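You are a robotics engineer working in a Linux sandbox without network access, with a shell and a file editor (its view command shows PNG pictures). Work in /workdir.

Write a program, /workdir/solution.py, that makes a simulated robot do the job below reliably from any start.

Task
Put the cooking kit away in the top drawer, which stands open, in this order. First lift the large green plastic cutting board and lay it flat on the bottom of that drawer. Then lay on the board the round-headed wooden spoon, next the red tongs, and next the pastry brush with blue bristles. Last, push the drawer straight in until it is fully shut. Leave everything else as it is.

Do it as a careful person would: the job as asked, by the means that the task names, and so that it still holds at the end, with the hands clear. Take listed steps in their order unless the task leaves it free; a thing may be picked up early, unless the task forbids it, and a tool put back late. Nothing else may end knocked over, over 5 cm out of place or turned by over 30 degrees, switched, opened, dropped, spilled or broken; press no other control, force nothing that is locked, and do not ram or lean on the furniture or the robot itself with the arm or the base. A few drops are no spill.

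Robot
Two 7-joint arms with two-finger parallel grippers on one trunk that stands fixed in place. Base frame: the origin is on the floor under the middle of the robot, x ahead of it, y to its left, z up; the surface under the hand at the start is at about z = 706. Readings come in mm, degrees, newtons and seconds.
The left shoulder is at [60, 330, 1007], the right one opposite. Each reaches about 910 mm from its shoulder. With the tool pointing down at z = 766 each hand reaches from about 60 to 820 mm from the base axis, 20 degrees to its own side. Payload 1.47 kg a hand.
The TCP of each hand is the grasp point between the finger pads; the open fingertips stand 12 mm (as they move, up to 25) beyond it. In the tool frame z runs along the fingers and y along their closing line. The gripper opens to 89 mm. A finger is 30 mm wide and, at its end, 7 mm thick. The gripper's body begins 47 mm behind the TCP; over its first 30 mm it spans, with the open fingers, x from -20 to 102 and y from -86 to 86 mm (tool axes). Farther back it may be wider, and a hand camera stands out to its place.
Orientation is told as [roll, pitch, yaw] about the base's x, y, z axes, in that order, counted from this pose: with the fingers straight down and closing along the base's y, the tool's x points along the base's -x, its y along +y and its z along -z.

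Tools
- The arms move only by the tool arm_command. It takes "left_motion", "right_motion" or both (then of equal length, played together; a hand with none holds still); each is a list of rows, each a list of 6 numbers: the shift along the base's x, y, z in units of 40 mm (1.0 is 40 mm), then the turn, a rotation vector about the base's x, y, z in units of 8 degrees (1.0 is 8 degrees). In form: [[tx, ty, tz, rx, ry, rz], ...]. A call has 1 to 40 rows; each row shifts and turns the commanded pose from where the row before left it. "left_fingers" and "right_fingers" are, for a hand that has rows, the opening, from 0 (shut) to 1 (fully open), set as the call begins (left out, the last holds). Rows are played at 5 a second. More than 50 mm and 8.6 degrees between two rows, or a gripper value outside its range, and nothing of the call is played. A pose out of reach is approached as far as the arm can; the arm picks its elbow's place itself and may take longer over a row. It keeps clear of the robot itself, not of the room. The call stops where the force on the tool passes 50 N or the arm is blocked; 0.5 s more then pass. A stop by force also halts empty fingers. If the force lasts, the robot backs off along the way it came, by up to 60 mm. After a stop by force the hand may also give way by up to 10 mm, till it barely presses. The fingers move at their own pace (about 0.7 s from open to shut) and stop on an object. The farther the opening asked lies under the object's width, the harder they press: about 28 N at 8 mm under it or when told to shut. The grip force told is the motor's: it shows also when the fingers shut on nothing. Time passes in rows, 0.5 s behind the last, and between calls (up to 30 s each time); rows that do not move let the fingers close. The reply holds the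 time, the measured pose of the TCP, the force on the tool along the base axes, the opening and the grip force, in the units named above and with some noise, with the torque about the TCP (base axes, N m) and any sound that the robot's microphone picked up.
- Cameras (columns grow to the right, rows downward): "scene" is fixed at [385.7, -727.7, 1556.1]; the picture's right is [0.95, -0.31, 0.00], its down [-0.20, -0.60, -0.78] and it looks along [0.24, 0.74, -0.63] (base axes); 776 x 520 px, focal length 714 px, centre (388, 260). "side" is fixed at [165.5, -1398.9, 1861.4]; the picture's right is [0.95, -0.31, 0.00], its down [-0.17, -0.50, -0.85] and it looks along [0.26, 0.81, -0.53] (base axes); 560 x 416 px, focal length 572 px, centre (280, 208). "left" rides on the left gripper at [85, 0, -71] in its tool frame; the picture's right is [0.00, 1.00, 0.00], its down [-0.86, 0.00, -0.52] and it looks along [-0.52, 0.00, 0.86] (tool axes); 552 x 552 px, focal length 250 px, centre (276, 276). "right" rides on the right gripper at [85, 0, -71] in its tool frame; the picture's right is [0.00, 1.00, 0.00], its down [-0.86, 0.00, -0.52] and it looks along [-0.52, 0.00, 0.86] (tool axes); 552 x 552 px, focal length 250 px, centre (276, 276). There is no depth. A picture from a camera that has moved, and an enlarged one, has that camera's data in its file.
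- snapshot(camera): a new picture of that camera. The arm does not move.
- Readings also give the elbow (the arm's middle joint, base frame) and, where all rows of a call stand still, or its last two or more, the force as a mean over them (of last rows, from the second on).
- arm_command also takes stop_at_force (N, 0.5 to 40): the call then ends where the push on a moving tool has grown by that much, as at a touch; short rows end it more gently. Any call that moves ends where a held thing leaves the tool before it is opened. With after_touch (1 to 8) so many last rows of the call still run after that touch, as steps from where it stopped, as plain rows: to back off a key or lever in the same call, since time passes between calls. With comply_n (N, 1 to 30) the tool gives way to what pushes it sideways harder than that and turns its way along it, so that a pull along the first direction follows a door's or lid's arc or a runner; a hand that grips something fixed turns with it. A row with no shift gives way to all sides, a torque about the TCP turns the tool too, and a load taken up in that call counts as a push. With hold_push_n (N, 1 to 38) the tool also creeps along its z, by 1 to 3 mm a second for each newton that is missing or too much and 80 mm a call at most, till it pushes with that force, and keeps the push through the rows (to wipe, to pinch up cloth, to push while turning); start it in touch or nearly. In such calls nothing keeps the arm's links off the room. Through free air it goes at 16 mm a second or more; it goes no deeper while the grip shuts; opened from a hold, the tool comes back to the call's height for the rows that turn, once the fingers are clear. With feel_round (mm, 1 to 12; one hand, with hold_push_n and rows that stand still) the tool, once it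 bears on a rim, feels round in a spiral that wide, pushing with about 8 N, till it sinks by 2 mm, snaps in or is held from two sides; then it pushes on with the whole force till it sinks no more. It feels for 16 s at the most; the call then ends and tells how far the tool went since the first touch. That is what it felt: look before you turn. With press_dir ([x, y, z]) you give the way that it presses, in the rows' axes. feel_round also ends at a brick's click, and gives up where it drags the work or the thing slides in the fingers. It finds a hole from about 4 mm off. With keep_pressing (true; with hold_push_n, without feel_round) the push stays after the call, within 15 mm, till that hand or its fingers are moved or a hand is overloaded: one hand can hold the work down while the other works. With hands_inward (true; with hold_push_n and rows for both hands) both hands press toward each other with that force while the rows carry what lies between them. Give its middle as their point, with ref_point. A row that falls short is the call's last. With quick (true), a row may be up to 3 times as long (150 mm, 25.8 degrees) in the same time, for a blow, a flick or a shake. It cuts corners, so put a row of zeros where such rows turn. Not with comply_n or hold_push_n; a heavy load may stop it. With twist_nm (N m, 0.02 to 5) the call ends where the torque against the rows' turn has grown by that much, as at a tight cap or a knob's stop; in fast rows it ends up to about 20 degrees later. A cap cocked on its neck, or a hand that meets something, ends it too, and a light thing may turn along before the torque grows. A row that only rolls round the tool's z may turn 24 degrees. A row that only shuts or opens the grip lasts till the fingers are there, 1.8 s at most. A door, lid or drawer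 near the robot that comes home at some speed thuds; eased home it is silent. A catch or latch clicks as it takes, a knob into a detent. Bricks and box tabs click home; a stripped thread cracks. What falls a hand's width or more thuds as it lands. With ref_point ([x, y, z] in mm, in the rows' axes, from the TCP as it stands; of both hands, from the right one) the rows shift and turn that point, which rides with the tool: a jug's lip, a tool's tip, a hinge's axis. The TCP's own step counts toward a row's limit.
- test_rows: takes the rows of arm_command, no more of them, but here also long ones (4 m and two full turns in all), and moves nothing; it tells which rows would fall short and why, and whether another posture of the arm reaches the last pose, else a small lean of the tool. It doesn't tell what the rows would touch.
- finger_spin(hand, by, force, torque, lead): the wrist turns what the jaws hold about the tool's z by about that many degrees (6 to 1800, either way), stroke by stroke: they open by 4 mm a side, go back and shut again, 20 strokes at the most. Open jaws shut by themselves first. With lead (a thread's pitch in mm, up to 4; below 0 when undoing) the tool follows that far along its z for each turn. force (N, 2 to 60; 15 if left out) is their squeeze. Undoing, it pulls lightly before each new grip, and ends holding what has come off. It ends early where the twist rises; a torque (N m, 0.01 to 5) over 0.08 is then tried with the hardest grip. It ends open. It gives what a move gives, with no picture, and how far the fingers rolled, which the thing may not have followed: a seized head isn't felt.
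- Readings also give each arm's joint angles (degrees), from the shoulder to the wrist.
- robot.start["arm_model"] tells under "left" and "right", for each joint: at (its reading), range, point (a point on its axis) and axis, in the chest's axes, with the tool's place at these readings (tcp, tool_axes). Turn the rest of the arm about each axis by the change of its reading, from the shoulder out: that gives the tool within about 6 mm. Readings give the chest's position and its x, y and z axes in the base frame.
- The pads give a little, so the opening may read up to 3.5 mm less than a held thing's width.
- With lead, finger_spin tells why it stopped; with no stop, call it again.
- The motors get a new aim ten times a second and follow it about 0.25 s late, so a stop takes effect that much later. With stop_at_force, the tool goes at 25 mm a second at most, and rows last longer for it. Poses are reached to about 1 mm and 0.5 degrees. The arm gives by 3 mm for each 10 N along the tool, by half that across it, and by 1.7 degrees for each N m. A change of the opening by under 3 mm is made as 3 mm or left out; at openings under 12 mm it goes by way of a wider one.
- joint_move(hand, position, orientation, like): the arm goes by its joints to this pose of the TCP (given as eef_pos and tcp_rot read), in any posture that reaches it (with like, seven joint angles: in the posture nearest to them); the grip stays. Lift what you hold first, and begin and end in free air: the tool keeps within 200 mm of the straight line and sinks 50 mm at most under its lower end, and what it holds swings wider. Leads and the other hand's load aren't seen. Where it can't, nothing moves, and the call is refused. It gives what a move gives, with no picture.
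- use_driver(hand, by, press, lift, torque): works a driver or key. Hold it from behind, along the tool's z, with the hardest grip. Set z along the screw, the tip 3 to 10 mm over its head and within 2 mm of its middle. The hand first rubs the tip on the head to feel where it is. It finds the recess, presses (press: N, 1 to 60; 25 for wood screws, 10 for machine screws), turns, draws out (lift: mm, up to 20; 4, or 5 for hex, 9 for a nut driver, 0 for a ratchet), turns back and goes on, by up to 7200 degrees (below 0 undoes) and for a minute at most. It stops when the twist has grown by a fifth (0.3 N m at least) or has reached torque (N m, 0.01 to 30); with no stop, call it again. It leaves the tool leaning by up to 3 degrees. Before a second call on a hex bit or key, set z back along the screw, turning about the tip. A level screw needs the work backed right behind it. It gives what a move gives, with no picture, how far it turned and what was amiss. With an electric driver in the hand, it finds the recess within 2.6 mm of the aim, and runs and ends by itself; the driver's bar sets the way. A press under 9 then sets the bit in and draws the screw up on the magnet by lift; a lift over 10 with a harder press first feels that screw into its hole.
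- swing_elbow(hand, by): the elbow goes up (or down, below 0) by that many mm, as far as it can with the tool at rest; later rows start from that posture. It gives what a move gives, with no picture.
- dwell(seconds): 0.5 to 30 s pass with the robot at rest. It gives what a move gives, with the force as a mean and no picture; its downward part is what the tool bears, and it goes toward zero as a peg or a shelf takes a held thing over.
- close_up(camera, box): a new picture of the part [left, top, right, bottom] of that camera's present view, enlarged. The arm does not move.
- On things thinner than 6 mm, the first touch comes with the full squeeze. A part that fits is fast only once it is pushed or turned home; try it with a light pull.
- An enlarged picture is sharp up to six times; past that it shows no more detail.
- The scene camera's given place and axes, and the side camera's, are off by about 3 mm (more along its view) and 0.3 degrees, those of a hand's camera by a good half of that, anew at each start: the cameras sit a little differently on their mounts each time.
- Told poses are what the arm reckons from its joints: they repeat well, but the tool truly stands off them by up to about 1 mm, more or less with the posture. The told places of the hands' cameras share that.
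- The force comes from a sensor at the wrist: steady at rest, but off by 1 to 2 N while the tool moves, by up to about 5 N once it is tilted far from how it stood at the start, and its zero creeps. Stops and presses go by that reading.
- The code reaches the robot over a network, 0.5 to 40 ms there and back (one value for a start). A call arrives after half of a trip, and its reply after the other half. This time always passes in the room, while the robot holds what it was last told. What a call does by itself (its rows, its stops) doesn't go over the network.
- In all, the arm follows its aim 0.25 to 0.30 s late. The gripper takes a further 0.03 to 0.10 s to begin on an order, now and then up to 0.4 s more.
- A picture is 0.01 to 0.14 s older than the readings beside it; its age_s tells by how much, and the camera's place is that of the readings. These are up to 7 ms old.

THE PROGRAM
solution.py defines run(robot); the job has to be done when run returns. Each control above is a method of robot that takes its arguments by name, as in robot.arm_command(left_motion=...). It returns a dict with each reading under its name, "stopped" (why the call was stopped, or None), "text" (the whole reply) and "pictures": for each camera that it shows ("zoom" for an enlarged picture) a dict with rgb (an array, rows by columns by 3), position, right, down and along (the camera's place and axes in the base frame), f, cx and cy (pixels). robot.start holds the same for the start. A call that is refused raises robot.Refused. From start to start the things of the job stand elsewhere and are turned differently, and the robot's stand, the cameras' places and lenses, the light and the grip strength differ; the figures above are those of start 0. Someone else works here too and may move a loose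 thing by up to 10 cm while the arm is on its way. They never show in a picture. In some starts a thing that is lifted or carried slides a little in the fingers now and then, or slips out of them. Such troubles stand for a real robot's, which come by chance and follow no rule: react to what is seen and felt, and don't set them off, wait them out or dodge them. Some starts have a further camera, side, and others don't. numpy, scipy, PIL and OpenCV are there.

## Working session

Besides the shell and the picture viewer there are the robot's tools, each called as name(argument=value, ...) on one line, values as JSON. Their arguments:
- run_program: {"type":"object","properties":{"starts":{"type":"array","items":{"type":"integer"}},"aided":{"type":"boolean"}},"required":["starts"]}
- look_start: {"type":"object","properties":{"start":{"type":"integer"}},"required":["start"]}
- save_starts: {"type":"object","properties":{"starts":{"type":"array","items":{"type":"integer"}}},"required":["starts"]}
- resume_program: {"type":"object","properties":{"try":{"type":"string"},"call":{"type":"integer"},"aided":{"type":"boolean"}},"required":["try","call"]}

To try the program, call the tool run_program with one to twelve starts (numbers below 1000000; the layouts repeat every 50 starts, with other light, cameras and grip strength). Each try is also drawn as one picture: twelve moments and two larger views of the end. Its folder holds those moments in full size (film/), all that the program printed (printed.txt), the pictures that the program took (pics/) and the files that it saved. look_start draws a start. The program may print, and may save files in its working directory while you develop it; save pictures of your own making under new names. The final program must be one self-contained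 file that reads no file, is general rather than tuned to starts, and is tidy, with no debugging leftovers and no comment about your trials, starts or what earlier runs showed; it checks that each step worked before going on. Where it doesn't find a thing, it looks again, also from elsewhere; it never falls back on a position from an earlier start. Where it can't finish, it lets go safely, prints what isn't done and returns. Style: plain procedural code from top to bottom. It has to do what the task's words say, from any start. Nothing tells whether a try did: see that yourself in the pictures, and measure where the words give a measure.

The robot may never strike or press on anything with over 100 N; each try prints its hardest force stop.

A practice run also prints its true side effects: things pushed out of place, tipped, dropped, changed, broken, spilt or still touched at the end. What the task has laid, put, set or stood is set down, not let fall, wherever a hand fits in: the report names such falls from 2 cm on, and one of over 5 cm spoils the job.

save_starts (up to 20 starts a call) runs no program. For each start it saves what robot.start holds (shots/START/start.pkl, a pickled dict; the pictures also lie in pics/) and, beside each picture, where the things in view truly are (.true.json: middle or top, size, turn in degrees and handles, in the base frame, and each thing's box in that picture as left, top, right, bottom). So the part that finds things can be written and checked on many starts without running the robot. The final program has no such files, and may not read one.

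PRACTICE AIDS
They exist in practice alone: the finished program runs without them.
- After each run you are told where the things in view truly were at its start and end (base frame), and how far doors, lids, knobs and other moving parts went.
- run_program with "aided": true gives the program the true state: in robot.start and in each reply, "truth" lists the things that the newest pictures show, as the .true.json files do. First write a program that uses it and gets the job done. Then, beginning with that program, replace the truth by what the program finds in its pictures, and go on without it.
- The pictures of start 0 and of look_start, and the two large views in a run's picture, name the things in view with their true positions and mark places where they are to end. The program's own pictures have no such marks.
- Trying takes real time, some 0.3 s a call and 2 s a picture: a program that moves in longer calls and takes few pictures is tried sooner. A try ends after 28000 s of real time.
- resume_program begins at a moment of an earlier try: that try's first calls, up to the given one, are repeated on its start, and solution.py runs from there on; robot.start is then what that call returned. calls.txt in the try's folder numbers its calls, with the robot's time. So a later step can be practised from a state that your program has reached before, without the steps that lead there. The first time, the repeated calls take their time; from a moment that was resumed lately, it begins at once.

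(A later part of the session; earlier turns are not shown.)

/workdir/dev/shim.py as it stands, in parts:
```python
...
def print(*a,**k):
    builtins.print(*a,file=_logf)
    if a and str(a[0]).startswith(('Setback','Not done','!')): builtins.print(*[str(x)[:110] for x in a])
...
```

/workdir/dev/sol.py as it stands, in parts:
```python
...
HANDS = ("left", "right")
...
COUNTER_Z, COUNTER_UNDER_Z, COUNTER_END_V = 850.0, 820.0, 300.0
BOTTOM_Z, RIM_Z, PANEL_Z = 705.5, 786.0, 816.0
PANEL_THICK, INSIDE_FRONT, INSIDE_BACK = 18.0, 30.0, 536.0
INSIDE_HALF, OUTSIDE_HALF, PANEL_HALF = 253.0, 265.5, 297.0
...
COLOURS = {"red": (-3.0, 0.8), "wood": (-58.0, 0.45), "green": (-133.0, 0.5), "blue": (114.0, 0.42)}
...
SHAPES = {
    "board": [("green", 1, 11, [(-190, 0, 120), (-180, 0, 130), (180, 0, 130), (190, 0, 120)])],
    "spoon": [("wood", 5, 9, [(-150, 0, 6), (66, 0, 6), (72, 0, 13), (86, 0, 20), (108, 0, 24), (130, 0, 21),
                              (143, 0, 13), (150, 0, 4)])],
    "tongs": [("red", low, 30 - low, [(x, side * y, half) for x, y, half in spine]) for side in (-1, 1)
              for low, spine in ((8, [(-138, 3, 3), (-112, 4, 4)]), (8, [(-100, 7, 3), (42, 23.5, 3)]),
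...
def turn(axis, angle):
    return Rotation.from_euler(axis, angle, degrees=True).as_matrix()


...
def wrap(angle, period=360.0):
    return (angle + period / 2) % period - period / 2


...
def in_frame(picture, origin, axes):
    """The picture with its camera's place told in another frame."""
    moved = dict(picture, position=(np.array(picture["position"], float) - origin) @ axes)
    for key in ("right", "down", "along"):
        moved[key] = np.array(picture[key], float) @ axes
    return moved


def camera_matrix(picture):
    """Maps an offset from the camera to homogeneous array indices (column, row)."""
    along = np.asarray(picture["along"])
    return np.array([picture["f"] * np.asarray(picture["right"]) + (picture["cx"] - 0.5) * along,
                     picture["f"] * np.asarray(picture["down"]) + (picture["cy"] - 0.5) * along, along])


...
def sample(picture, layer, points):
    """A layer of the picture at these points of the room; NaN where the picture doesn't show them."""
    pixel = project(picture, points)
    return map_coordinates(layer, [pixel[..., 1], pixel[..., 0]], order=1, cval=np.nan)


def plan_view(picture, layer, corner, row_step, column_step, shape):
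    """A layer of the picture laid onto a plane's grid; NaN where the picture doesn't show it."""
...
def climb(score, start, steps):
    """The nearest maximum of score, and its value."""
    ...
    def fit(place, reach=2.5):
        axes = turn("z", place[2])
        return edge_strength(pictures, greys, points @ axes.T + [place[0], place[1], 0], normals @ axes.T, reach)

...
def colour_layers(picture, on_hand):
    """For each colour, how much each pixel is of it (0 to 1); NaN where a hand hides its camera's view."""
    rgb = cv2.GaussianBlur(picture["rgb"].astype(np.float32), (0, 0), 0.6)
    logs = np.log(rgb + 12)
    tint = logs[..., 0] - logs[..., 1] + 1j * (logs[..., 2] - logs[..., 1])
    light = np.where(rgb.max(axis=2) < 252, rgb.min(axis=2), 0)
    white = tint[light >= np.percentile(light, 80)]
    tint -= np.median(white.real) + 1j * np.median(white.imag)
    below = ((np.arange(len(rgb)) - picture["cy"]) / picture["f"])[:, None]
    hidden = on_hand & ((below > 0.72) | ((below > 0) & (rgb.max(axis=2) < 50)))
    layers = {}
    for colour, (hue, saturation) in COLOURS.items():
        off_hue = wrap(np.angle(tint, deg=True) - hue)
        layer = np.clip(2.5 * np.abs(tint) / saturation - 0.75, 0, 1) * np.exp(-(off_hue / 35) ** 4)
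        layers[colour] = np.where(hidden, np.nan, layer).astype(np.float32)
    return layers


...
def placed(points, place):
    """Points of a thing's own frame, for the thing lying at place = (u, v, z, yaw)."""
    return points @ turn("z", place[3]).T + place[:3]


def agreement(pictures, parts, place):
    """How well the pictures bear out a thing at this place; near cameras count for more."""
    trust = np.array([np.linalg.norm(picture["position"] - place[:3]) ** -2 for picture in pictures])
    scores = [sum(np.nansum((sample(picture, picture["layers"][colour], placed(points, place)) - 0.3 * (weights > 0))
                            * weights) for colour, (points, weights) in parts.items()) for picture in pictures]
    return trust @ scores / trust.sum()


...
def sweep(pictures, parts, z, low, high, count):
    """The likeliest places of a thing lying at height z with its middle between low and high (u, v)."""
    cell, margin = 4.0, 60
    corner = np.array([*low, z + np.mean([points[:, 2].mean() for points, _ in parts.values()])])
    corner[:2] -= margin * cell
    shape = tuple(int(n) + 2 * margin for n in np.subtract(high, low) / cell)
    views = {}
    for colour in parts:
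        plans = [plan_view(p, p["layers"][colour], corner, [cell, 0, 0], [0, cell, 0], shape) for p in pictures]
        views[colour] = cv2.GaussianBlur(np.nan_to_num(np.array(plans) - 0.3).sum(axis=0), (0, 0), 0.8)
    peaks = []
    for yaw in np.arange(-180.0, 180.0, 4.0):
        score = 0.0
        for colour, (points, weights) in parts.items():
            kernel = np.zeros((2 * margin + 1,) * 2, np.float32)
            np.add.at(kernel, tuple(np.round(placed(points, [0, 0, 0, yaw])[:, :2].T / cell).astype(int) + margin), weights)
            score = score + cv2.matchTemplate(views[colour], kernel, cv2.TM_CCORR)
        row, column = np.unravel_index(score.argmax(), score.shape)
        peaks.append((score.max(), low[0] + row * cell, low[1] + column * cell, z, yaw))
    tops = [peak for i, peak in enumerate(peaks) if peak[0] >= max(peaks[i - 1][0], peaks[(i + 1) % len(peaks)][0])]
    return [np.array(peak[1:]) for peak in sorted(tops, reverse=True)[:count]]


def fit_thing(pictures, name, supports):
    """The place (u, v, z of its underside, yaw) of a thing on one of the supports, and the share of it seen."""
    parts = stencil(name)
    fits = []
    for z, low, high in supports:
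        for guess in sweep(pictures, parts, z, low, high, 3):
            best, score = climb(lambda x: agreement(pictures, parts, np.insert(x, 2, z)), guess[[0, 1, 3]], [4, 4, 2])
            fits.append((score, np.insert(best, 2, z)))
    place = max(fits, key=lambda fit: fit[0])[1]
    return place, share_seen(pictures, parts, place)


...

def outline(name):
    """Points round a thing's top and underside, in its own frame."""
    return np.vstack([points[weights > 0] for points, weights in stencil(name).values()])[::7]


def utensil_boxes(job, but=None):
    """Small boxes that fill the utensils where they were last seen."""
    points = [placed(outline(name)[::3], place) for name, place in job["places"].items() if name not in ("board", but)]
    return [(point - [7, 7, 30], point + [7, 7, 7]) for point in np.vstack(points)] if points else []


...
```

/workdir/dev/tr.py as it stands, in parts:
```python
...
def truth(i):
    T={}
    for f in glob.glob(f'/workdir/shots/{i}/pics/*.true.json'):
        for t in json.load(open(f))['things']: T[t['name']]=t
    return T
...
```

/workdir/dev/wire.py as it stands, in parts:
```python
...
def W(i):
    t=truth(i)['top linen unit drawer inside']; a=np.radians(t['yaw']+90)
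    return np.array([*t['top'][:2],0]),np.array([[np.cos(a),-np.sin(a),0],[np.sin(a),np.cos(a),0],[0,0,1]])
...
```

View /workdir/v/a.png

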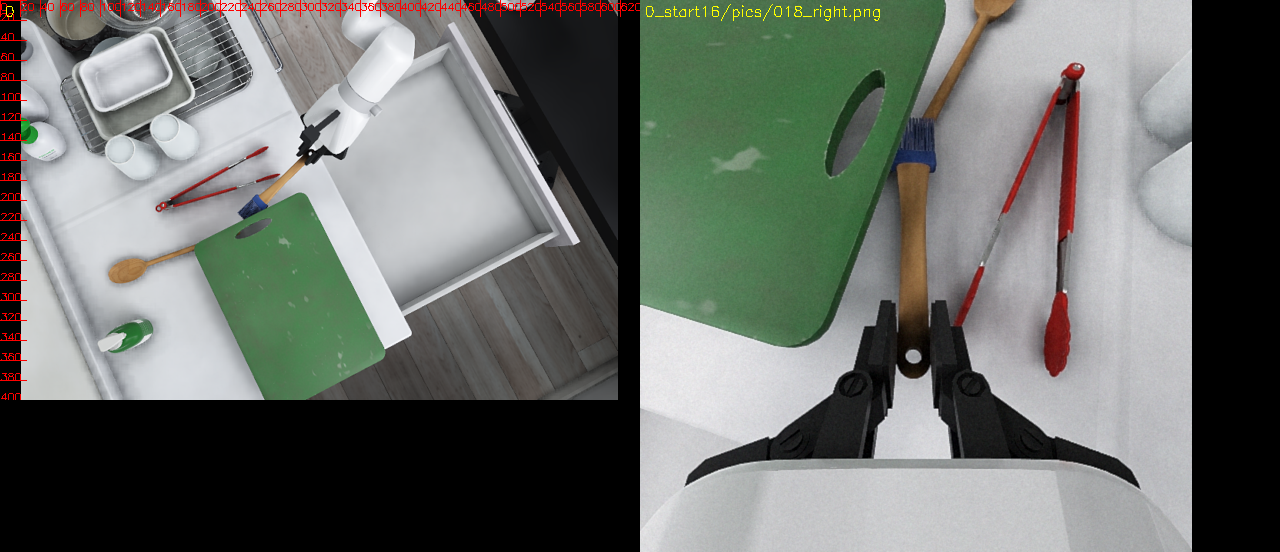

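```bash
cd /workdir && ls runs/013_start7/pics | head -20; cat dev/t_room.py dev/wire.py | head -40; cat > src/20_things.py <<'E'


# ---------------------------------------------------------------- finding the board and the utensils

def colour_layers(picture, on_hand):
    """For each colour, how much each pixel is of it (0 to 1); NaN where a hand hides its camera's view."""
    rgb = cv2.GaussianBlur(picture["rgb"].astype(np.float32), (0, 0), 0.6)
    logs = np.log(rgb + 12)
    tint = logs[..., 0] - logs[..., 1] + 1j * (logs[..., 2] - logs[..., 1])
    light = np.where(rgb.max(axis=2) < 252, rgb.min(axis=2), 0)
    white = tint[light >= np.percentile(light, 80)]
    tint -= np.median(white.real) + 1j * np.median(white.imag)
    below = ((np.arange(len(rgb)) - picture["cy"]) / picture["f"])[:, None]
    dark = (below > 0) & (rgb.max(axis=2) < 55) & (np.abs(tint) < 0.25)
    hidden = on_hand & ((below > 0.72) | (cv2.dilate(dark.astype(np.uint8), np.ones((3, 3))) > 0))
    layers = {}
    for colour, (hue, saturation) in COLOURS.items():
        off_hue = wrap(np.angle(tint, deg=True) - hue)
        layer = np.clip(2.5 * np.abs(tint) / saturation - 0.75, 0, 1) * np.exp(-(off_hue / 35) ** 4)
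        layers[colour] = np.where(hidden, np.nan, layer).astype(np.float32)
    return layers


def into_drawer(picture, panel):
    """The picture with NaN in its colour layers wherever the counter or the drawer's walls hide the drawer's inside."""
    rows, columns = np.indices(picture["rgb"].shape[:2])
    rays = np.dstack([columns, rows, np.ones_like(rows)]) @ np.linalg.inv(camera_matrix(picture)).T
    slopes = np.moveaxis(rays[..., :2], -1, 0) / np.maximum(-rays[..., 2], 1e-3)
    top, under, front, rim = (picture["position"][:2, None, None] + slopes * max(picture["position"][2] - z, 0)
                              for z in (COUNTER_Z, COUNTER_UNDER_Z, PANEL_Z, RIM_Z))
    shown = ((np.maximum(top[0], under[0]) < -8) & (front[0] > panel + PANEL_THICK + 5)
             & (rim[0] > panel + INSIDE_FRONT + 5) & (np.abs(rim[1]) < INSIDE_HALF - 5))
    return dict(picture, layers={colour: np.where(shown, layer, np.nan) for colour, layer in picture["layers"].items()})


@functools.cache
def stencil(name):
    """For each colour of a thing: points outside, just inside and deep inside its outline, and their weights."""
    parts = {}
    for colour, low, high, spine in SHAPES[name]:
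        x, y, half = np.array(spine, float).T
        corners = np.concatenate([x + 1j * (y - half), (x + 1j * (y + half))[::-1]])
        for start, end in zip(corners, np.roll(corners, -1)):
            count = int(abs(end - start) / 6) + 1
            steps = -1j * (end - start) / abs(end - start) * np.array([4, -2, -max(0.6 * half.min(), 2)])
            for share, z in itertools.product((np.arange(count) + 0.5) / count, (low, high)):
                points = [(point.real, point.imag, z) for point in start + share * (end - start) + steps]
                parts.setdefault(colour, []).append((points, abs(end - start) / count))
    total = sum(length for part in parts.values() for _, length in part)
    return {colour: (np.stack([points for points, _ in part], axis=1), np.array([length for _, length in part]) / total)
            for colour, part in parts.items()}


@functools.cache
def outline(name):
    """Points round a thing's top and underside, in its own frame."""
    return np.vstack([points[1] for points, _ in stencil(name).values()])[::3]


def placed(points, place):
    """Points of a thing's own frame, for the thing lying at place = (u, v, z, yaw)."""
    return points @ turn("z", place[3]).T + place[:3]


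def stencil_colours(pictures, name, place):
    """What each picture shows under the stencil of a thing at this place: outside, inside, deep inside; the weights."""
    parts = stencil(name)
    shown = [[sample(picture, picture["layers"][colour], placed(points, place)) for picture in pictures]
             for colour, (points, _) in parts.items()]
    return *np.concatenate(shown, axis=2).swapaxes(0, 1), np.concatenate([weights for _, weights in parts.values()])


def agreement(pictures, name, place):
    """How well the pictures bear out a thing at this place; near cameras count for more."""
    outside, inside, deep, weights = stencil_colours(pictures, name, place)
    trust = np.array([np.linalg.norm(picture["position"] - place[:3]) ** -2 for picture in pictures])
    return trust @ (np.nan_to_num(inside - outside) + np.nan_to_num(deep - 1) / 4) @ weights / trust.sum()


def share_seen(pictures, name, place):
    """The share of the outline of a thing at this place that at least one picture shows."""
    outside, inside, _, weights = stencil_colours(pictures, name, place)
    return np.clip(2 * np.nan_to_num(inside - outside), 0, 1).max(axis=0) @ weights


def sweep(pictures, name, z, low, high, count):
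    """The likeliest places of a thing lying at height z with its middle between low and high (u, v)."""
    cell, margin = 4.0, 60
    corner = np.array([*low, z + outline(name)[:, 2].mean()])
    corner[:2] -= margin * cell
    shape = tuple(int(n) + 2 * margin for n in np.subtract(high, low) / cell)
    views = {}
    for colour in stencil(name):
        plans = [plan_view(p, p["layers"][colour], corner, [cell, 0, 0], [0, cell, 0], shape) for p in pictures]
        views[colour] = cv2.GaussianBlur(np.nan_to_num(np.array(plans) - 0.3).sum(axis=0), (0, 0), 0.8)
    peaks = []
    for yaw in np.arange(-180.0, 180.0, 4.0):
        score = 0.0
        for colour, (points, weights) in stencil(name).items():
            kernel = np.zeros((2 * margin + 1,) * 2, np.float32)
            cells = np.round(placed(points, [0, 0, 0, yaw]) / cell).astype(int) + margin
            np.add.at(kernel, (cells[..., 0], cells[..., 1]), np.outer([-1, 1, 1], weights))
            score = score + cv2.matchTemplate(views[colour], kernel, cv2.TM_CCORR)
        row, column = np.unravel_index(score.argmax(), score.shape)
        peaks.append((score.max(), low[0] + row * cell, low[1] + column * cell, z, yaw))
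    tops = [peak for i, peak in enumerate(peaks) if peak[0] >= max(peaks[i - 1][0], peaks[(i + 1) % len(peaks)][0])]
    return [np.array(peak[1:]) for peak in sorted(tops, reverse=True)[:count]]


def refine(pictures, name, guess):
    """The place near the guess, on its level, that the pictures bear out best, and how well they do."""
    best, score = climb(lambda x: agreement(pictures, name, np.insert(x, 2, guess[2])), guess[[0, 1, 3]], [4, 4, 2])
    return np.insert(best, 2, guess[2]), score


def fit_thing(name, supports, last):
    """The place (u, v, z of its underside, yaw) of a thing on one of the supports, and the share of it seen."""
    fits = []
    for pictures, z, low, high in supports:
        guesses = sweep(pictures, name, z, low, high, 3) + ([last] if last is not None and last[2] == z else [])
        place, _ = max((refine(pictures, name, guess) for guess in guesses), key=lambda fit: fit[1])
        fits.append((place, share_seen(pictures, name, place)))
    return max(fits, key=lambda fit: fit[1])
E
cat > dev/t_all.py <<'E'
import sys,time; sys.path.insert(0,'/workdir/dev')
from sol import *; from tr import *; from wire import W
N={'board':'plastic board','spoon':'wooden spoon','tongs':'tongs','brush':'pastry brush'}
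for i in range(int(sys.argv[1]),40,2):
    s=start(i);o,R=W(i);o=o+R[:,0]*157;T=truth(i);y0=np.degrees(np.arctan2(R[1,0],R[0,0]))
    P=[]
    for k,p in s['pictures'].items():
        if k!='scene':continue
        p=in_frame(p,o,R);p['layers']=colour_layers(p,k in HANDS);P.append(p)
    D=[into_drawer(p,-439) for p in P]
    out=f'{i:2d} ';t0=time.time()
    for n in N:
        pl,sh=fit_thing(n,[(P,912 if n=='board' else 850,(-30,-420),(540,300)),(D,716.5,(-409,-253),(40,253))],None)
        t=T[N[n]];c=(t['centre']-o)@R;yaw=t['yaw']-y0
        d=(pl[:3]-c)@turn('z',yaw)
        if n=='tongs': d+=[10,14,0]
        out+=f'{n} {d[0]:4.0f} {d[1]:4.0f} {wrap(pl[3]-yaw,180 if n=="board" else 360):4.0f} {sh:.2f} | '
    print(out,round(time.time()-t0,1))
E
python3 - <<'E'
s=open('/workdir/src/50_steps.py').read()
a=s.index('def outline(name)');b=s.index('def utensil_boxes')
open('/workdir/src/50_steps.py','w').write(s[:a]+s[b:])
E
./mk; cd dev; export OMP_NUM_THREADS=1; (python3 t_all.py 0 > /tmp/a0 & python3 t_all.py 1 > /tmp/a1; wait); sort -n /tmp/a0 /tmp/a1
```

```text
000_left.json
000_left.png
000_right.json
000_right.png
000_scene.json
000_scene.png
000_side.json
000_side.png
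004_left.json
004_left.png
005_right.json
005_right.png
006_scene.json
006_scene.png
007_scene.json
007_scene.png
008_side.json
008_side.png
010_right.json
010_right.png
import sys,time; sys.path.insert(0,'/workdir/dev')
from sol import *; from tr import *; from wire import W
for i in range(40):
    s=start(i);o,R=W(i);o=o+R[:,0]*157
    P=[p for k,p in s['pictures'].items() if k in sys.argv[1:]]
    t=time.time();r=find_room(P)
    print(i,((r[0]-o)@R)[:2].round(1),round(r[1]-np.degrees(np.arctan2(R[1,0],R[0,0])),2),r[2],np.round(r[3:],2),round(time.time()-t,1))
import sys; sys.path.insert(0,'/workdir/dev')
from cam import *; from tr import *; from mont import mont
def seg():
    S=[]
    def box(x0,x1,y0,y1,z): S.extend([((x0,y0,z),(x1,y0,z)),((x1,y0,z),(x1,y1,z)),((x1,y1,z),(x0,y1,z)),((x0,y1,z),(x0,y0,z))])
    box(-286,-268,-298,298,816)
    box(-253,157,-253,253,786); box(-268,157,-268,268,786)
    box(157,750,-600,300,850)
    S.append(((-321,-96,744),(-321,96,744)))
    return np.array(S,float)
def W(i):
    t=truth(i)['top linen unit drawer inside']; a=np.radians(t['yaw']+90)
    return np.array([*t['top'][:2],0]),np.array([[np.cos(a),-np.sin(a),0],[np.sin(a),np.cos(a),0],[0,0,1]])
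if __name__=='__main__':
  ims=[]
  for i,cn in((4,'left'),(4,'right'),(11,'left'),(16,'scene')):
    c=start(i)['pictures'][cn]; o,R=W(i); k=1.75 if cn!='scene' else 1.25
    im=cv2.resize(c['rgb'][:,:,::-1],None,fx=k,fy=k,interpolation=cv2.INTER_CUBIC)
    for a,b in seg():
        P=o+np.linspace(a,b,50)@R.T
        for u in proj(c,P)*k:
            if abs(u).max()<3000: cv2.circle(im,(int(u[0]),int(u[1])),1,(0,0,255),-1)
    ims.append(im[:760])
  mont(ims,'v/a.png',2)
1139 solution.py
 0 board   -5    1    0 0.58 | spoon   -3   -0   -1 0.91 | tongs    4    1   -0 0.45 | brush    0   -1    0 0.97 |  1.5
 1 board    3   -3   -0 0.84 | spoon    4   -2   -0 0.90 | tongs   -3   -3   -0 0.87 | brush    6    3   -0 0.94 |  1.6
 2 board   -8   -2   -0 0.90 | spoon    2   -6   -0 0.96 | tongs -370  186 -149 0.00 | brush    5   -7   -1 0.62 |  1.4
 3 board   -2    4    0 0.93 | spoon    9 -229   15 0.47 | tongs    4   -1    0 0.85 | brush    8   -2    0 0.97 |  1.5
 4 board    1   -5    0 0.82 | spoon  -88 -235   -8 0.47 | tongs   -6   -2   -0 0.80 | brush    5    1    0 0.85 |  1.7
 5 board    2   -2   -0 0.81 | spoon  177  165   -3 0.42 | tongs   -3   -3   -0 0.88 | brush   -1   -2   -0 0.96 |  2.0
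 6 board   -1   -0    0 0.76 | spoon  195  173   -3 0.44 | tongs    1   -1   -0 0.83 | brush    6   -1    0 0.85 |  1.7
 7 board    5    2   -1 0.87 | spoon    8 -176    7 0.44 | tongs    2    4   -0 0.88 | brush   -0   -4   -1 0.94 |  1.6
 8 board   -1    4   -0 0.90 | spoon    3    1    1 0.79 | tongs    2    0   -0 0.86 | brush   -2   -1   -1 0.88 |  1.5
 9 board   -1    1    0 0.96 | spoon   -2   -1    1 0.94 | tongs   -1    2    0 0.73 | brush    1    2    0 0.85 |  1.9
10 board    1    0    0 0.60 | spoon  173  188  -19 0.46 | tongs   -1    1    0 0.65 | brush    5    1    1 0.85 |  1.6
11 board   -6   -9    0 0.87 | spoon  -10    4   -0 0.53 | tongs   -9    5    0 0.84 | brush   -8    6    0 0.90 |  1.5
12 board   -0   -1    0 0.85 | spoon  150  196  178 0.41 | tongs    1   -1    0 0.60 | brush    3   -0    1 0.98 |  1.6
13 board   -0    1   -0 0.99 | spoon   -8    1   -1 0.47 | tongs   -3   -2   -0 0.83 | brush    3    3   -1 0.93 |  1.8
14 board   -4    3    0 0.80 | spoon -143 -227 -176 0.43 | tongs    5    1    0 0.83 | brush    8    3   -0 0.89 |  1.5
15 board   -4    2    0 0.76 | spoon   -1    1   -1 0.93 | tongs   -0    0    0 0.43 | brush    3   -2   -1 0.75 |  1.5
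16 board    2   -6   -0 0.78 | spoon   -8   -3   -0 0.67 | tongs    8    1    0 0.87 | brush   -5    1    0 0.96 |  1.4
17 board   -3    3   -0 0.86 | spoon   -2   -2   -0 0.49 | tongs    3    3   -0 0.91 | brush    4    2   -0 0.93 |  1.5
18 board   -1    6   -0 0.99 | spoon   -2   -4   -0 0.99 | tongs   -3   -0   -1 0.84 | brush    4    1   -0 0.92 |  1.6
19 board   -3    1   -0 0.83 | spoon   -0    1    1 0.64 | tongs    1    1    0 0.86 | brush    2    2   -0 0.98 |  1.5
20 board   -5    0    0 0.92 | spoon    2    5    0 0.99 | tongs   -1   -6    0 0.89 | brush    0   -5    0 0.97 |  1.6
21 board   -2    1    0 0.89 | spoon   13  244  174 0.44 | tongs    2    1    0 0.82 | brush    1   -2    0 0.95 |  1.5
22 board    6   -1    0 0.96 | spoon   -2    3   -0 0.88 | tongs  -11    0   -0 0.82 | brush    3   -5    0 0.97 |  1.6
23 board   19   -0    0 0.49 | spoon   -3    6   -2 0.55 | tongs  -89   -3  167 0.13 | brush    3   -5    1 0.87 |  1.8
24 board   -1    1    0 0.66 | spoon   -2   -4   -0 0.85 | tongs    5    2    0 0.53 | brush    1    0    0 0.98 |  1.7
25 board    3   -2    0 0.98 | spoon -196 -275 -162 0.45 | tongs    0   -4    0 0.90 | brush    2   -2    0 0.96 |  1.5
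26 board    4    1   -0 0.72 | spoon    2   -3   -0 0.98 | tongs    1   -4    0 0.69 | brush    3   -3    0 0.96 |  1.5
27 board   -1   -3   -0 0.86 | spoon   -3    1    0 0.99 | tongs   -3    1   -0 0.91 | brush    4   -1    0 0.48 |  1.5
28 board   -0   11    0 0.99 | spoon -291 -198  154 0.45 | tongs   12   -4    0 0.89 | brush   -8   -3   -0 0.97 |  1.5
29 board   -2    6   -0 0.84 | spoon    5    2    0 0.97 | tongs    3    2   -0 0.83 | brush    7    3   -0 0.87 |  1.8
30 board   -7    1    1 0.95 | spoon -154 -147 -163 0.43 | tongs    5   10    1 0.68 | brush    7    7    1 0.94 |  1.7
31 board   -2   -3    0 0.89 | spoon  184  159   -1 0.44 | tongs   -7    1   -0 0.77 | brush   -4    2   -0 0.92 |  1.5
32 board    0    1    0 0.81 | spoon   39  187  175 0.44 | tongs    2   -2    1 0.86 | brush    4   -0    0 0.96 |  1.6
33 board    1    3    0 0.89 | spoon    2   -1   -0 0.97 | tongs    3   -3    0 0.76 | brush   -2    0    0 0.86 |  1.5
34 board    2   -7    0 0.58 | spoon   91  223  164 0.45 | tongs   -5   -2   -0 0.83 | brush   -4   -2   -0 0.81 |  1.5
35 board    6    0    0 0.61 | spoon   -2   -8    1 0.91 | tongs    2    9   -0 0.24 | brush    4   -6    1 0.94 |  1.8
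36 board   -3   -6   -0 0.81 | spoon    9   -2   -0 0.99 | tongs    7   -3   -1 0.89 | brush    8   -5   -0 0.96 |  1.9
37 board   -8   -1   -1 0.72 | spoon  165  132   -9 0.40 | tongs   -3    9   -0 0.82 | brush   -1   11   -0 0.98 |  1.6
38 board    3    3    0 0.80 | spoon    4    3    0 0.93 | tongs   -5    0   -0 0.58 | brush   -2    2    0 0.95 |  1.5
39 board    3   -2   -0 0.75 | spoon    1    4   -0 0.48 | tongs   -7   -3   -0 0.79 | brush   -4   -1   -0 0.88 |  1.6
```

```bash
cd /workdir && cat mk && wc -l src/*.py dev/*.py && cat src/00_head.py src/10_see.py src/20_things.py
```

```text
#!/bin/bash
cd /workdir; cat src/*.py > dev/sol.py
if [ "$1" = final ]; then cp dev/sol.py solution.py; else cat dev/sol.py dev/shim.py $1 > solution.py; fi
python3 -c "import ast;ast.parse(open('/workdir/solution.py').read())"; wc -l solution.py
    79 src/00_head.py
   130 src/10_see.py
   123 src/20_things.py
   234 src/30_plan.py
   131 src/40_move.py
   155 src/50_steps.py
   153 src/60_utensils.py
    61 src/70_run.py
    26 dev/base.py
    28 dev/cam.py
    31 dev/col.py
    31 dev/dims.py
    37 dev/fake.py
    39 dev/kin0.py
     9 dev/lay.py
    16 dev/mont.py
    73 dev/shim.py
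  1066 dev/sol.py
    18 dev/t.py
    18 dev/t_all.py
    22 dev/t_fit.py
    18 dev/t_plan.py
     7 dev/t_room.py
    13 dev/tr.py
    24 dev/wire.py
    15 dev/x1.py
    29 dev/x2.py
    13 dev/x3.py
    27 dev/x4.py
  2626 total
"""Put the cutting board, spoon, tongs and brush away in the open drawer, and shut it.

Lengths are mm, angles degrees. All planning is done in the room frame: its origin is on the floor under
the counter's edge, on the drawer's centre line; u runs into the cabinet, v to the left and z up.
"""
import functools
import itertools

import cv2
import numpy as np
from scipy.ndimage import map_coordinates
from scipy.optimize import minimize
from scipy.spatial.distance import cdist
from scipy.spatial.transform import Rotation

HANDS = ("left", "right")
UP = np.array([0.0, 0.0, 1.0])
FINGERS_DOWN = np.diag([-1.0, 1.0, -1.0])
FULL_OPEN = 88.8
CAMERA_AT, CAMERA_ALONG = np.array([85.0, 0.0, -71.0]), np.array([-0.52, 0.0, 0.86])
WRIST_BEHIND, WRIST_REACH, ELBOW_STRAIGHT = 247.0, 725.0, 26.0
EASY_SWIVEL = {"left": 0.0, "right": 0.0}
CLEAR_Z = 1060.0

# The furniture's sizes. The drawer's own are counted along u from the outer face of its front panel.
COUNTER_Z, COUNTER_UNDER_Z, COUNTER_END_V = 850.0, 820.0, 300.0
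BOTTOM_Z, RIM_Z, PANEL_Z = 705.5, 786.0, 816.0
PANEL_THICK, INSIDE_FRONT, INSIDE_BACK = 18.0, 30.0, 536.0
INSIDE_HALF, OUTSIDE_HALF, PANEL_HALF = 253.0, 265.5, 297.0
HANDLE_OUT, SHUT_U = 50.0, 11.0

# Boxes (low corner, high corner) that the arms keep out of: the sink's rack, dishes and tap, the cups,
# the soap and the two walls.
KEEP_OUT = (((42, -2000, 0), (2000, -365, 862)), ((74, -2000, 0), (2000, -375, 958)),
            ((240, -2000, 0), (2000, -510, 1310)), ((212, -400, 0), (416, -266, 975)),
            ((455, -48, 0), (2000, 48, 1030)), ((580, -2000, 0), (2000, 2000, 2000)),
            ((-2000, 815, 0), (2000, 2000, 2000)))

# The board, and the pile of cloths on a trivet that it rests on.
BOARD_LONG, BOARD_WIDE, BOARD_THICK = 380.0, 260.0, 11.0
PILE_HALF, PILE_Z = 95.0, 912.0
BOARD_OPEN, BOARD_BITE, BOARD_LET_GO = 30.0, 42.0, 58.0

UTENSILS = ("spoon", "tongs", "brush")
GRIP_RANGE = {"spoon": (-140, 40, 40), "tongs": (-100, 35, -25), "brush": (-85, 20, 10)}
SLOT = {"spoon": 52.0, "tongs": -26.0, "brush": -98.0}
WELL_SEEN, ATTEMPTS = 0.58, 6

# Hue and saturation of each colour, in the plane of log(red / green) and log(blue / green).
COLOURS = {"red": (-3.0, 0.8), "wood": (-58.0, 0.45), "green": (-133.0, 0.5), "blue": (114.0, 0.42)}

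# Each thing's coloured parts as it lies, x toward its head: colour, z from and to, spine of (x, y, half width).
SHAPES = {
    "board": [("green", 1, 11, [(-190, 0, 120), (-180, 0, 130), (180, 0, 130), (190, 0, 120)])],
    "spoon": [("wood", 5, 9, [(-150, 0, 6), (66, 0, 6), (72, 0, 13), (86, 0, 20), (108, 0, 24), (130, 0, 21),
                              (143, 0, 13), (150, 0, 4)])],
    "tongs": [("red", low, 30 - low, [(x, side * y, half) for x, y, half in spine]) for side in (-1, 1)
              for low, spine in ((8, [(-138, 3, 3), (-112, 4, 4)]), (8, [(-100, 7, 3), (42, 23.5, 3)]),
                                 (6, [(84, 28, 2.5), (138, 33, 2.5)]))],
    "brush": [("wood", 4, 7, [(-103, 0, 5), (-95, 0, 9), (-30, 0, 8.5), (41, 0, 12.5)]),
              ("blue", 5, 10, [(41, 0, 18), (100, 0, 18)])],
}


def turn(axis, angle):
    return Rotation.from_euler(axis, angle, degrees=True).as_matrix()


def heading(angle):
    return np.array([np.cos(np.radians(angle)), np.sin(np.radians(angle)), 0.0])


def bearing(vectors):
    return np.degrees(np.arctan2(vectors[..., 1], vectors[..., 0]))


def wrap(angle, period=360.0):
    return (angle + period / 2) % period - period / 2


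# ---------------------------------------------------------------- pictures

def in_frame(picture, origin, axes):
    """The picture with its camera's place told in another frame."""
    moved = dict(picture, position=(np.array(picture["position"], float) - origin) @ axes)
    for key in ("right", "down", "along"):
        moved[key] = np.array(picture[key], float) @ axes
    return moved


def camera_matrix(picture):
    """Maps an offset from the camera to homogeneous array indices (column, row)."""
    along = np.asarray(picture["along"])
    return np.array([picture["f"] * np.asarray(picture["right"]) + (picture["cx"] - 0.5) * along,
                     picture["f"] * np.asarray(picture["down"]) + (picture["cy"] - 0.5) * along, along])


def project(picture, points):
    seen = (points - picture["position"]) @ camera_matrix(picture).T
    return seen[..., :2] / np.maximum(seen[..., 2:], 1e-3)


def sample(picture, layer, points):
    """A layer of the picture at these points of the room; NaN where the picture doesn't show them."""
    pixel = project(picture, points)
    return map_coordinates(layer, [pixel[..., 1], pixel[..., 0]], order=1, cval=np.nan)


def plan_view(picture, layer, corner, row_step, column_step, shape):
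    """A layer of the picture laid onto a plane's grid; NaN where the picture doesn't show it."""
    mapping = camera_matrix(picture) @ np.column_stack([column_step, row_step, corner - picture["position"]])
    view = cv2.warpPerspective(layer, mapping, shape[::-1], flags=cv2.INTER_LINEAR | cv2.WARP_INVERSE_MAP,
                               borderValue=np.nan)
    rows, columns = np.ogrid[:shape[0], :shape[1]]
    view[mapping[2, 0] * columns + mapping[2, 1] * rows + mapping[2, 2] < 20] = np.nan
    return view


def brightness(picture):
    grey = cv2.cvtColor(np.ascontiguousarray(picture["rgb"]), cv2.COLOR_RGB2GRAY).astype(np.float32)
    return np.log(cv2.GaussianBlur(grey, (0, 0), 0.7) + 25)


# ---------------------------------------------------------------- finding the drawer

def drawer_edges(length):
    """The drawer's upper edges as (start, end, normal), with this much of its box in view."""
    edges = [((u, -PANEL_HALF, PANEL_Z), (u, PANEL_HALF, PANEL_Z), (1, 0, 0)) for u in (0, PANEL_THICK)]
    edges.append(((INSIDE_FRONT, -INSIDE_HALF, RIM_Z), (INSIDE_FRONT, INSIDE_HALF, RIM_Z), (1, 0, 0)))
    for side in (-1, 1):
        edges.append(((0, side * PANEL_HALF, PANEL_Z), (PANEL_THICK, side * PANEL_HALF, PANEL_Z), (0, 1, 0)))
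        for v in (INSIDE_HALF, OUTSIDE_HALF):
            edges.append(((INSIDE_FRONT, side * v, RIM_Z), (length, side * v, RIM_Z), (0, 1, 0)))
    return np.array(edges, float)


def edge_points(edges, spacing):
    counts = [int(np.linalg.norm(end - start) / spacing) + 2 for start, end, _ in edges]
    points = np.vstack([np.linspace(start, end, n) for (start, end, _), n in zip(edges, counts)])
    return points, np.repeat(edges[:, 2], counts, axis=0)


def edge_strength(pictures, greys, points, normals, reach):
    """How plainly, from 0 to 1, the pictures show a step in brightness across these points."""
    total = 0.0
    for picture, grey in zip(pictures, greys):
        step = sample(picture, grey, points + reach * normals) - sample(picture, grey, points - reach * normals)
        total = total + np.tanh(np.abs(np.nan_to_num(step)) / 0.2).mean(axis=-1)
    return total / len(pictures)


def drawer_guesses(pictures, greys, count):
    """The likeliest places (x, y, yaw) of the front panel's middle, from a sweep over the floor ahead."""
    cell, size = 5.0, 320
    guesses = []
    for yaw in np.arange(-80.0, 81.0, 1.5):
        axes = turn("z", yaw)
        corner = np.array([400.0, 0.0, 0.0]) - axes @ np.array([1.0, 1.0, 0.0]) * cell * size / 2
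        steps = {}
        for z in (RIM_Z, PANEL_Z):
            views = [plan_view(p, g, corner + z * UP, axes[:, 0] * cell, axes[:, 1] * cell, (size, size))
                     for p, g in zip(pictures, greys)]
            slopes = np.tanh(np.abs(np.nan_to_num(np.gradient(np.array(views), axis=(1, 2)))) / 0.1)
            steps[z] = (slopes[0] - slopes[1]).sum(axis=0)
        score = np.zeros((size, size), np.float32)
        for start, end, normal in drawer_edges(350.0):
            extent = np.maximum(np.round((end - start)[:2] / cell), 1).astype(int)
            sums = cv2.boxFilter(steps[start[2]], -1, (int(extent[1]), int(extent[0])), normalize=False)
            shift = np.round((start + end)[:2] / 2 / cell).astype(int)
            score += (normal[0] - normal[1]) * np.roll(sums, -shift, axis=(0, 1))
        row, column = np.unravel_index(score.argmax(), score.shape)
        guesses.append((score.max(), *(corner + axes @ np.array([row, column, 0]) * cell)[:2], yaw))
    return [guess[1:] for guess in sorted(guesses, reverse=True)[:count]]


def climb(score, start, steps):
    """The nearest maximum of score, and its value."""
    start = np.array(start, float)
    simplex = np.vstack([start, start + np.diag(steps)])
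    best = minimize(lambda x: -score(x), start, method="Nelder-Mead",
                    options={"initial_simplex": simplex, "xatol": 0.05, "fatol": 1e-4, "maxfev": 250})
    return best.x, -best.fun


def find_room(pictures):
    """The room frame's origin and yaw and the front panel's u, or None if the drawer isn't plain to see."""
    greys = [brightness(picture) for picture in pictures]
    points, normals = edge_points(drawer_edges(350.0), 8.0)

    def fit(place, reach=2.5):
        axes = turn("z", place[2])
        return edge_strength(pictures, greys, points @ axes.T + [place[0], place[1], 0], normals @ axes.T, reach)

    fits = [climb(lambda x: fit(x, 4.0), guess, [5, 5, 1]) for guess in drawer_guesses(pictures, greys, 4)]
    rough = max(fits, key=lambda f: f[1])[0]
    shifted = [rough + shift * heading(rough[2]) for shift in np.arange(-24.0, 25.0, 6.0)]
    place, strength = max((climb(fit, guess, [2, 2, 0.3]) for guess in shifted), key=lambda f: f[1])
    aside = np.mean([fit(place + [*shift, 0]) for shift in itertools.product((-37, 37), repeat=2)])
    axes, panel = turn("z", place[2]), np.array([place[0], place[1], 0.0])

    outs = np.arange(300.0, 520.0)
    edges = np.array([((0, -INSIDE_HALF, z), (0, COUNTER_END_V, z), (1, 0, 0)) for z in (COUNTER_Z, COUNTER_UNDER_Z)])
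    line, across = edge_points(edges, 8.0)
    lines = (line + outs[:, None, None] * np.array([1.0, 0, 0])) @ axes.T + panel
    counter = edge_strength(pictures, greys, lines, across @ axes.T, 2.5)
    if strength < aside + 0.12 or counter.max() < np.median(counter) + 0.15:
        return None
    out = outs[counter.argmax()]
    return panel + out * axes[:, 0], place[2], -out


# ---------------------------------------------------------------- finding the board and the utensils

def colour_layers(picture, on_hand):
    """For each colour, how much each pixel is of it (0 to 1); NaN where a hand hides its camera's view."""
    rgb = cv2.GaussianBlur(picture["rgb"].astype(np.float32), (0, 0), 0.6)
    logs = np.log(rgb + 12)
    tint = logs[..., 0] - logs[..., 1] + 1j * (logs[..., 2] - logs[..., 1])
    light = np.where(rgb.max(axis=2) < 252, rgb.min(axis=2), 0)
    white = tint[light >= np.percentile(light, 80)]
    tint -= np.median(white.real) + 1j * np.median(white.imag)
    below = ((np.arange(len(rgb)) - picture["cy"]) / picture["f"])[:, None]
    dark = (below > 0) & (rgb.max(axis=2) < 55) & (np.abs(tint) < 0.25)
    hidden = on_hand & ((below > 0.72) | (cv2.dilate(dark.astype(np.uint8), np.ones((3, 3))) > 0))
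    layers = {}
    for colour, (hue, saturation) in COLOURS.items():
        off_hue = wrap(np.angle(tint, deg=True) - hue)
        layer = np.clip(2.5 * np.abs(tint) / saturation - 0.75, 0, 1) * np.exp(-(off_hue / 35) ** 4)
        layers[colour] = np.where(hidden, np.nan, layer).astype(np.float32)
    return layers


def into_drawer(picture, panel):
    """The picture with NaN in its colour layers wherever the counter or the drawer's walls hide the drawer's inside."""
    rows, columns = np.indices(picture["rgb"].shape[:2])
    rays = np.dstack([columns, rows, np.ones_like(rows)]) @ np.linalg.inv(camera_matrix(picture)).T
    slopes = np.moveaxis(rays[..., :2], -1, 0) / np.maximum(-rays[..., 2], 1e-3)
    top, under, front, rim = (picture["position"][:2, None, None] + slopes * max(picture["position"][2] - z, 0)
                              for z in (COUNTER_Z, COUNTER_UNDER_Z, PANEL_Z, RIM_Z))
    shown = ((np.maximum(top[0], under[0]) < -8) & (front[0] > panel + PANEL_THICK + 5)
             & (rim[0] > panel + INSIDE_FRONT + 5) & (np.abs(rim[1]) < INSIDE_HALF - 5))
    return dict(picture, layers={colour: np.where(shown, layer, np.nan) for colour, layer in picture["layers"].items()})


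@functools.cache
def stencil(name):
    """For each colour of a thing: points outside, just inside and deep inside its outline, and their weights."""
    parts = {}
    for colour, low, high, spine in SHAPES[name]:
        x, y, half = np.array(spine, float).T
        corners = np.concatenate([x + 1j * (y - half), (x + 1j * (y + half))[::-1]])
        for start, end in zip(corners, np.roll(corners, -1)):
            count = int(abs(end - start) / 6) + 1
            steps = -1j * (end - start) / abs(end - start) * np.array([4, -2, -max(0.6 * half.min(), 2)])
            for share, z in itertools.product((np.arange(count) + 0.5) / count, (low, high)):
                points = [(point.real, point.imag, z) for point in start + share * (end - start) + steps]
                parts.setdefault(colour, []).append((points, abs(end - start) / count))
    total = sum(length for part in parts.values() for _, length in part)
    return {colour: (np.stack([points for points, _ in part], axis=1), np.array([length for _, length in part]) / total)
            for colour, part in parts.items()}


@functools.cache
def outline(name):
    """Points round a thing's top and underside, in its own frame."""
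    return np.vstack([points[1] for points, _ in stencil(name).values()])[::3]


def placed(points, place):
    """Points of a thing's own frame, for the thing lying at place = (u, v, z, yaw)."""
    return points @ turn("z", place[3]).T + place[:3]


def stencil_colours(pictures, name, place):
    """What each picture shows under the stencil of a thing at this place: outside, inside, deep inside; the weights."""
    parts = stencil(name)
    shown = [[sample(picture, picture["layers"][colour], placed(points, place)) for picture in pictures]
             for colour, (points, _) in parts.items()]
    return *np.concatenate(shown, axis=2).swapaxes(0, 1), np.concatenate([weights for _, weights in parts.values()])


def agreement(pictures, name, place):
    """How well the pictures bear out a thing at this place; near cameras count for more."""
    outside, inside, deep, weights = stencil_colours(pictures, name, place)
    trust = np.array([np.linalg.norm(picture["position"] - place[:3]) ** -2 for picture in pictures])
    return trust @ (np.nan_to_num(inside - outside) + np.nan_to_num(deep - 1) / 4) @ weights / trust.sum()


def share_seen(pictures, name, place):
    """The share of the outline of a thing at this place that at least one picture shows."""
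    outside, inside, _, weights = stencil_colours(pictures, name, place)
    return np.clip(2 * np.nan_to_num(inside - outside), 0, 1).max(axis=0) @ weights


def sweep(pictures, name, z, low, high, count):
    """The likeliest places of a thing lying at height z with its middle between low and high (u, v)."""
    cell, margin = 4.0, 60
    corner = np.array([*low, z + outline(name)[:, 2].mean()])
    corner[:2] -= margin * cell
    shape = tuple(int(n) + 2 * margin for n in np.subtract(high, low) / cell)
    views = {}
    for colour in stencil(name):
        plans = [plan_view(p, p["layers"][colour], corner, [cell, 0, 0], [0, cell, 0], shape) for p in pictures]
        views[colour] = cv2.GaussianBlur(np.nan_to_num(np.array(plans) - 0.3).sum(axis=0), (0, 0), 0.8)
    peaks = []
    for yaw in np.arange(-180.0, 180.0, 4.0):
        score = 0.0
        for colour, (points, weights) in stencil(name).items():
            kernel = np.zeros((2 * margin + 1,) * 2, np.float32)
            cells = np.round(placed(points, [0, 0, 0, yaw]) / cell).astype(int) + margin
            np.add.at(kernel, (cells[..., 0], cells[..., 1]), np.outer([-1, 1, 1], weights))
            score = score + cv2.matchTemplate(views[colour], kernel, cv2.TM_CCORR)
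        row, column = np.unravel_index(score.argmax(), score.shape)
        peaks.append((score.max(), low[0] + row * cell, low[1] + column * cell, z, yaw))
    tops = [peak for i, peak in enumerate(peaks) if peak[0] >= max(peaks[i - 1][0], peaks[(i + 1) % len(peaks)][0])]
    return [np.array(peak[1:]) for peak in sorted(tops, reverse=True)[:count]]


def refine(pictures, name, guess):
    """The place near the guess, on its level, that the pictures bear out best, and how well they do."""
    best, score = climb(lambda x: agreement(pictures, name, np.insert(x, 2, guess[2])), guess[[0, 1, 3]], [4, 4, 2])
    return np.insert(best, 2, guess[2]), score


def fit_thing(name, supports, last):
    """The place (u, v, z of its underside, yaw) of a thing on one of the supports, and the share of it seen."""
    fits = []
    for pictures, z, low, high in supports:
        guesses = sweep(pictures, name, z, low, high, 3) + ([last] if last is not None and last[2] == z else [])
        place, _ = max((refine(pictures, name, guess) for guess in guesses), key=lambda fit: fit[1])
        fits.append((place, share_seen(pictures, name, place)))
    return max(fits, key=lambda fit: fit[1])
```

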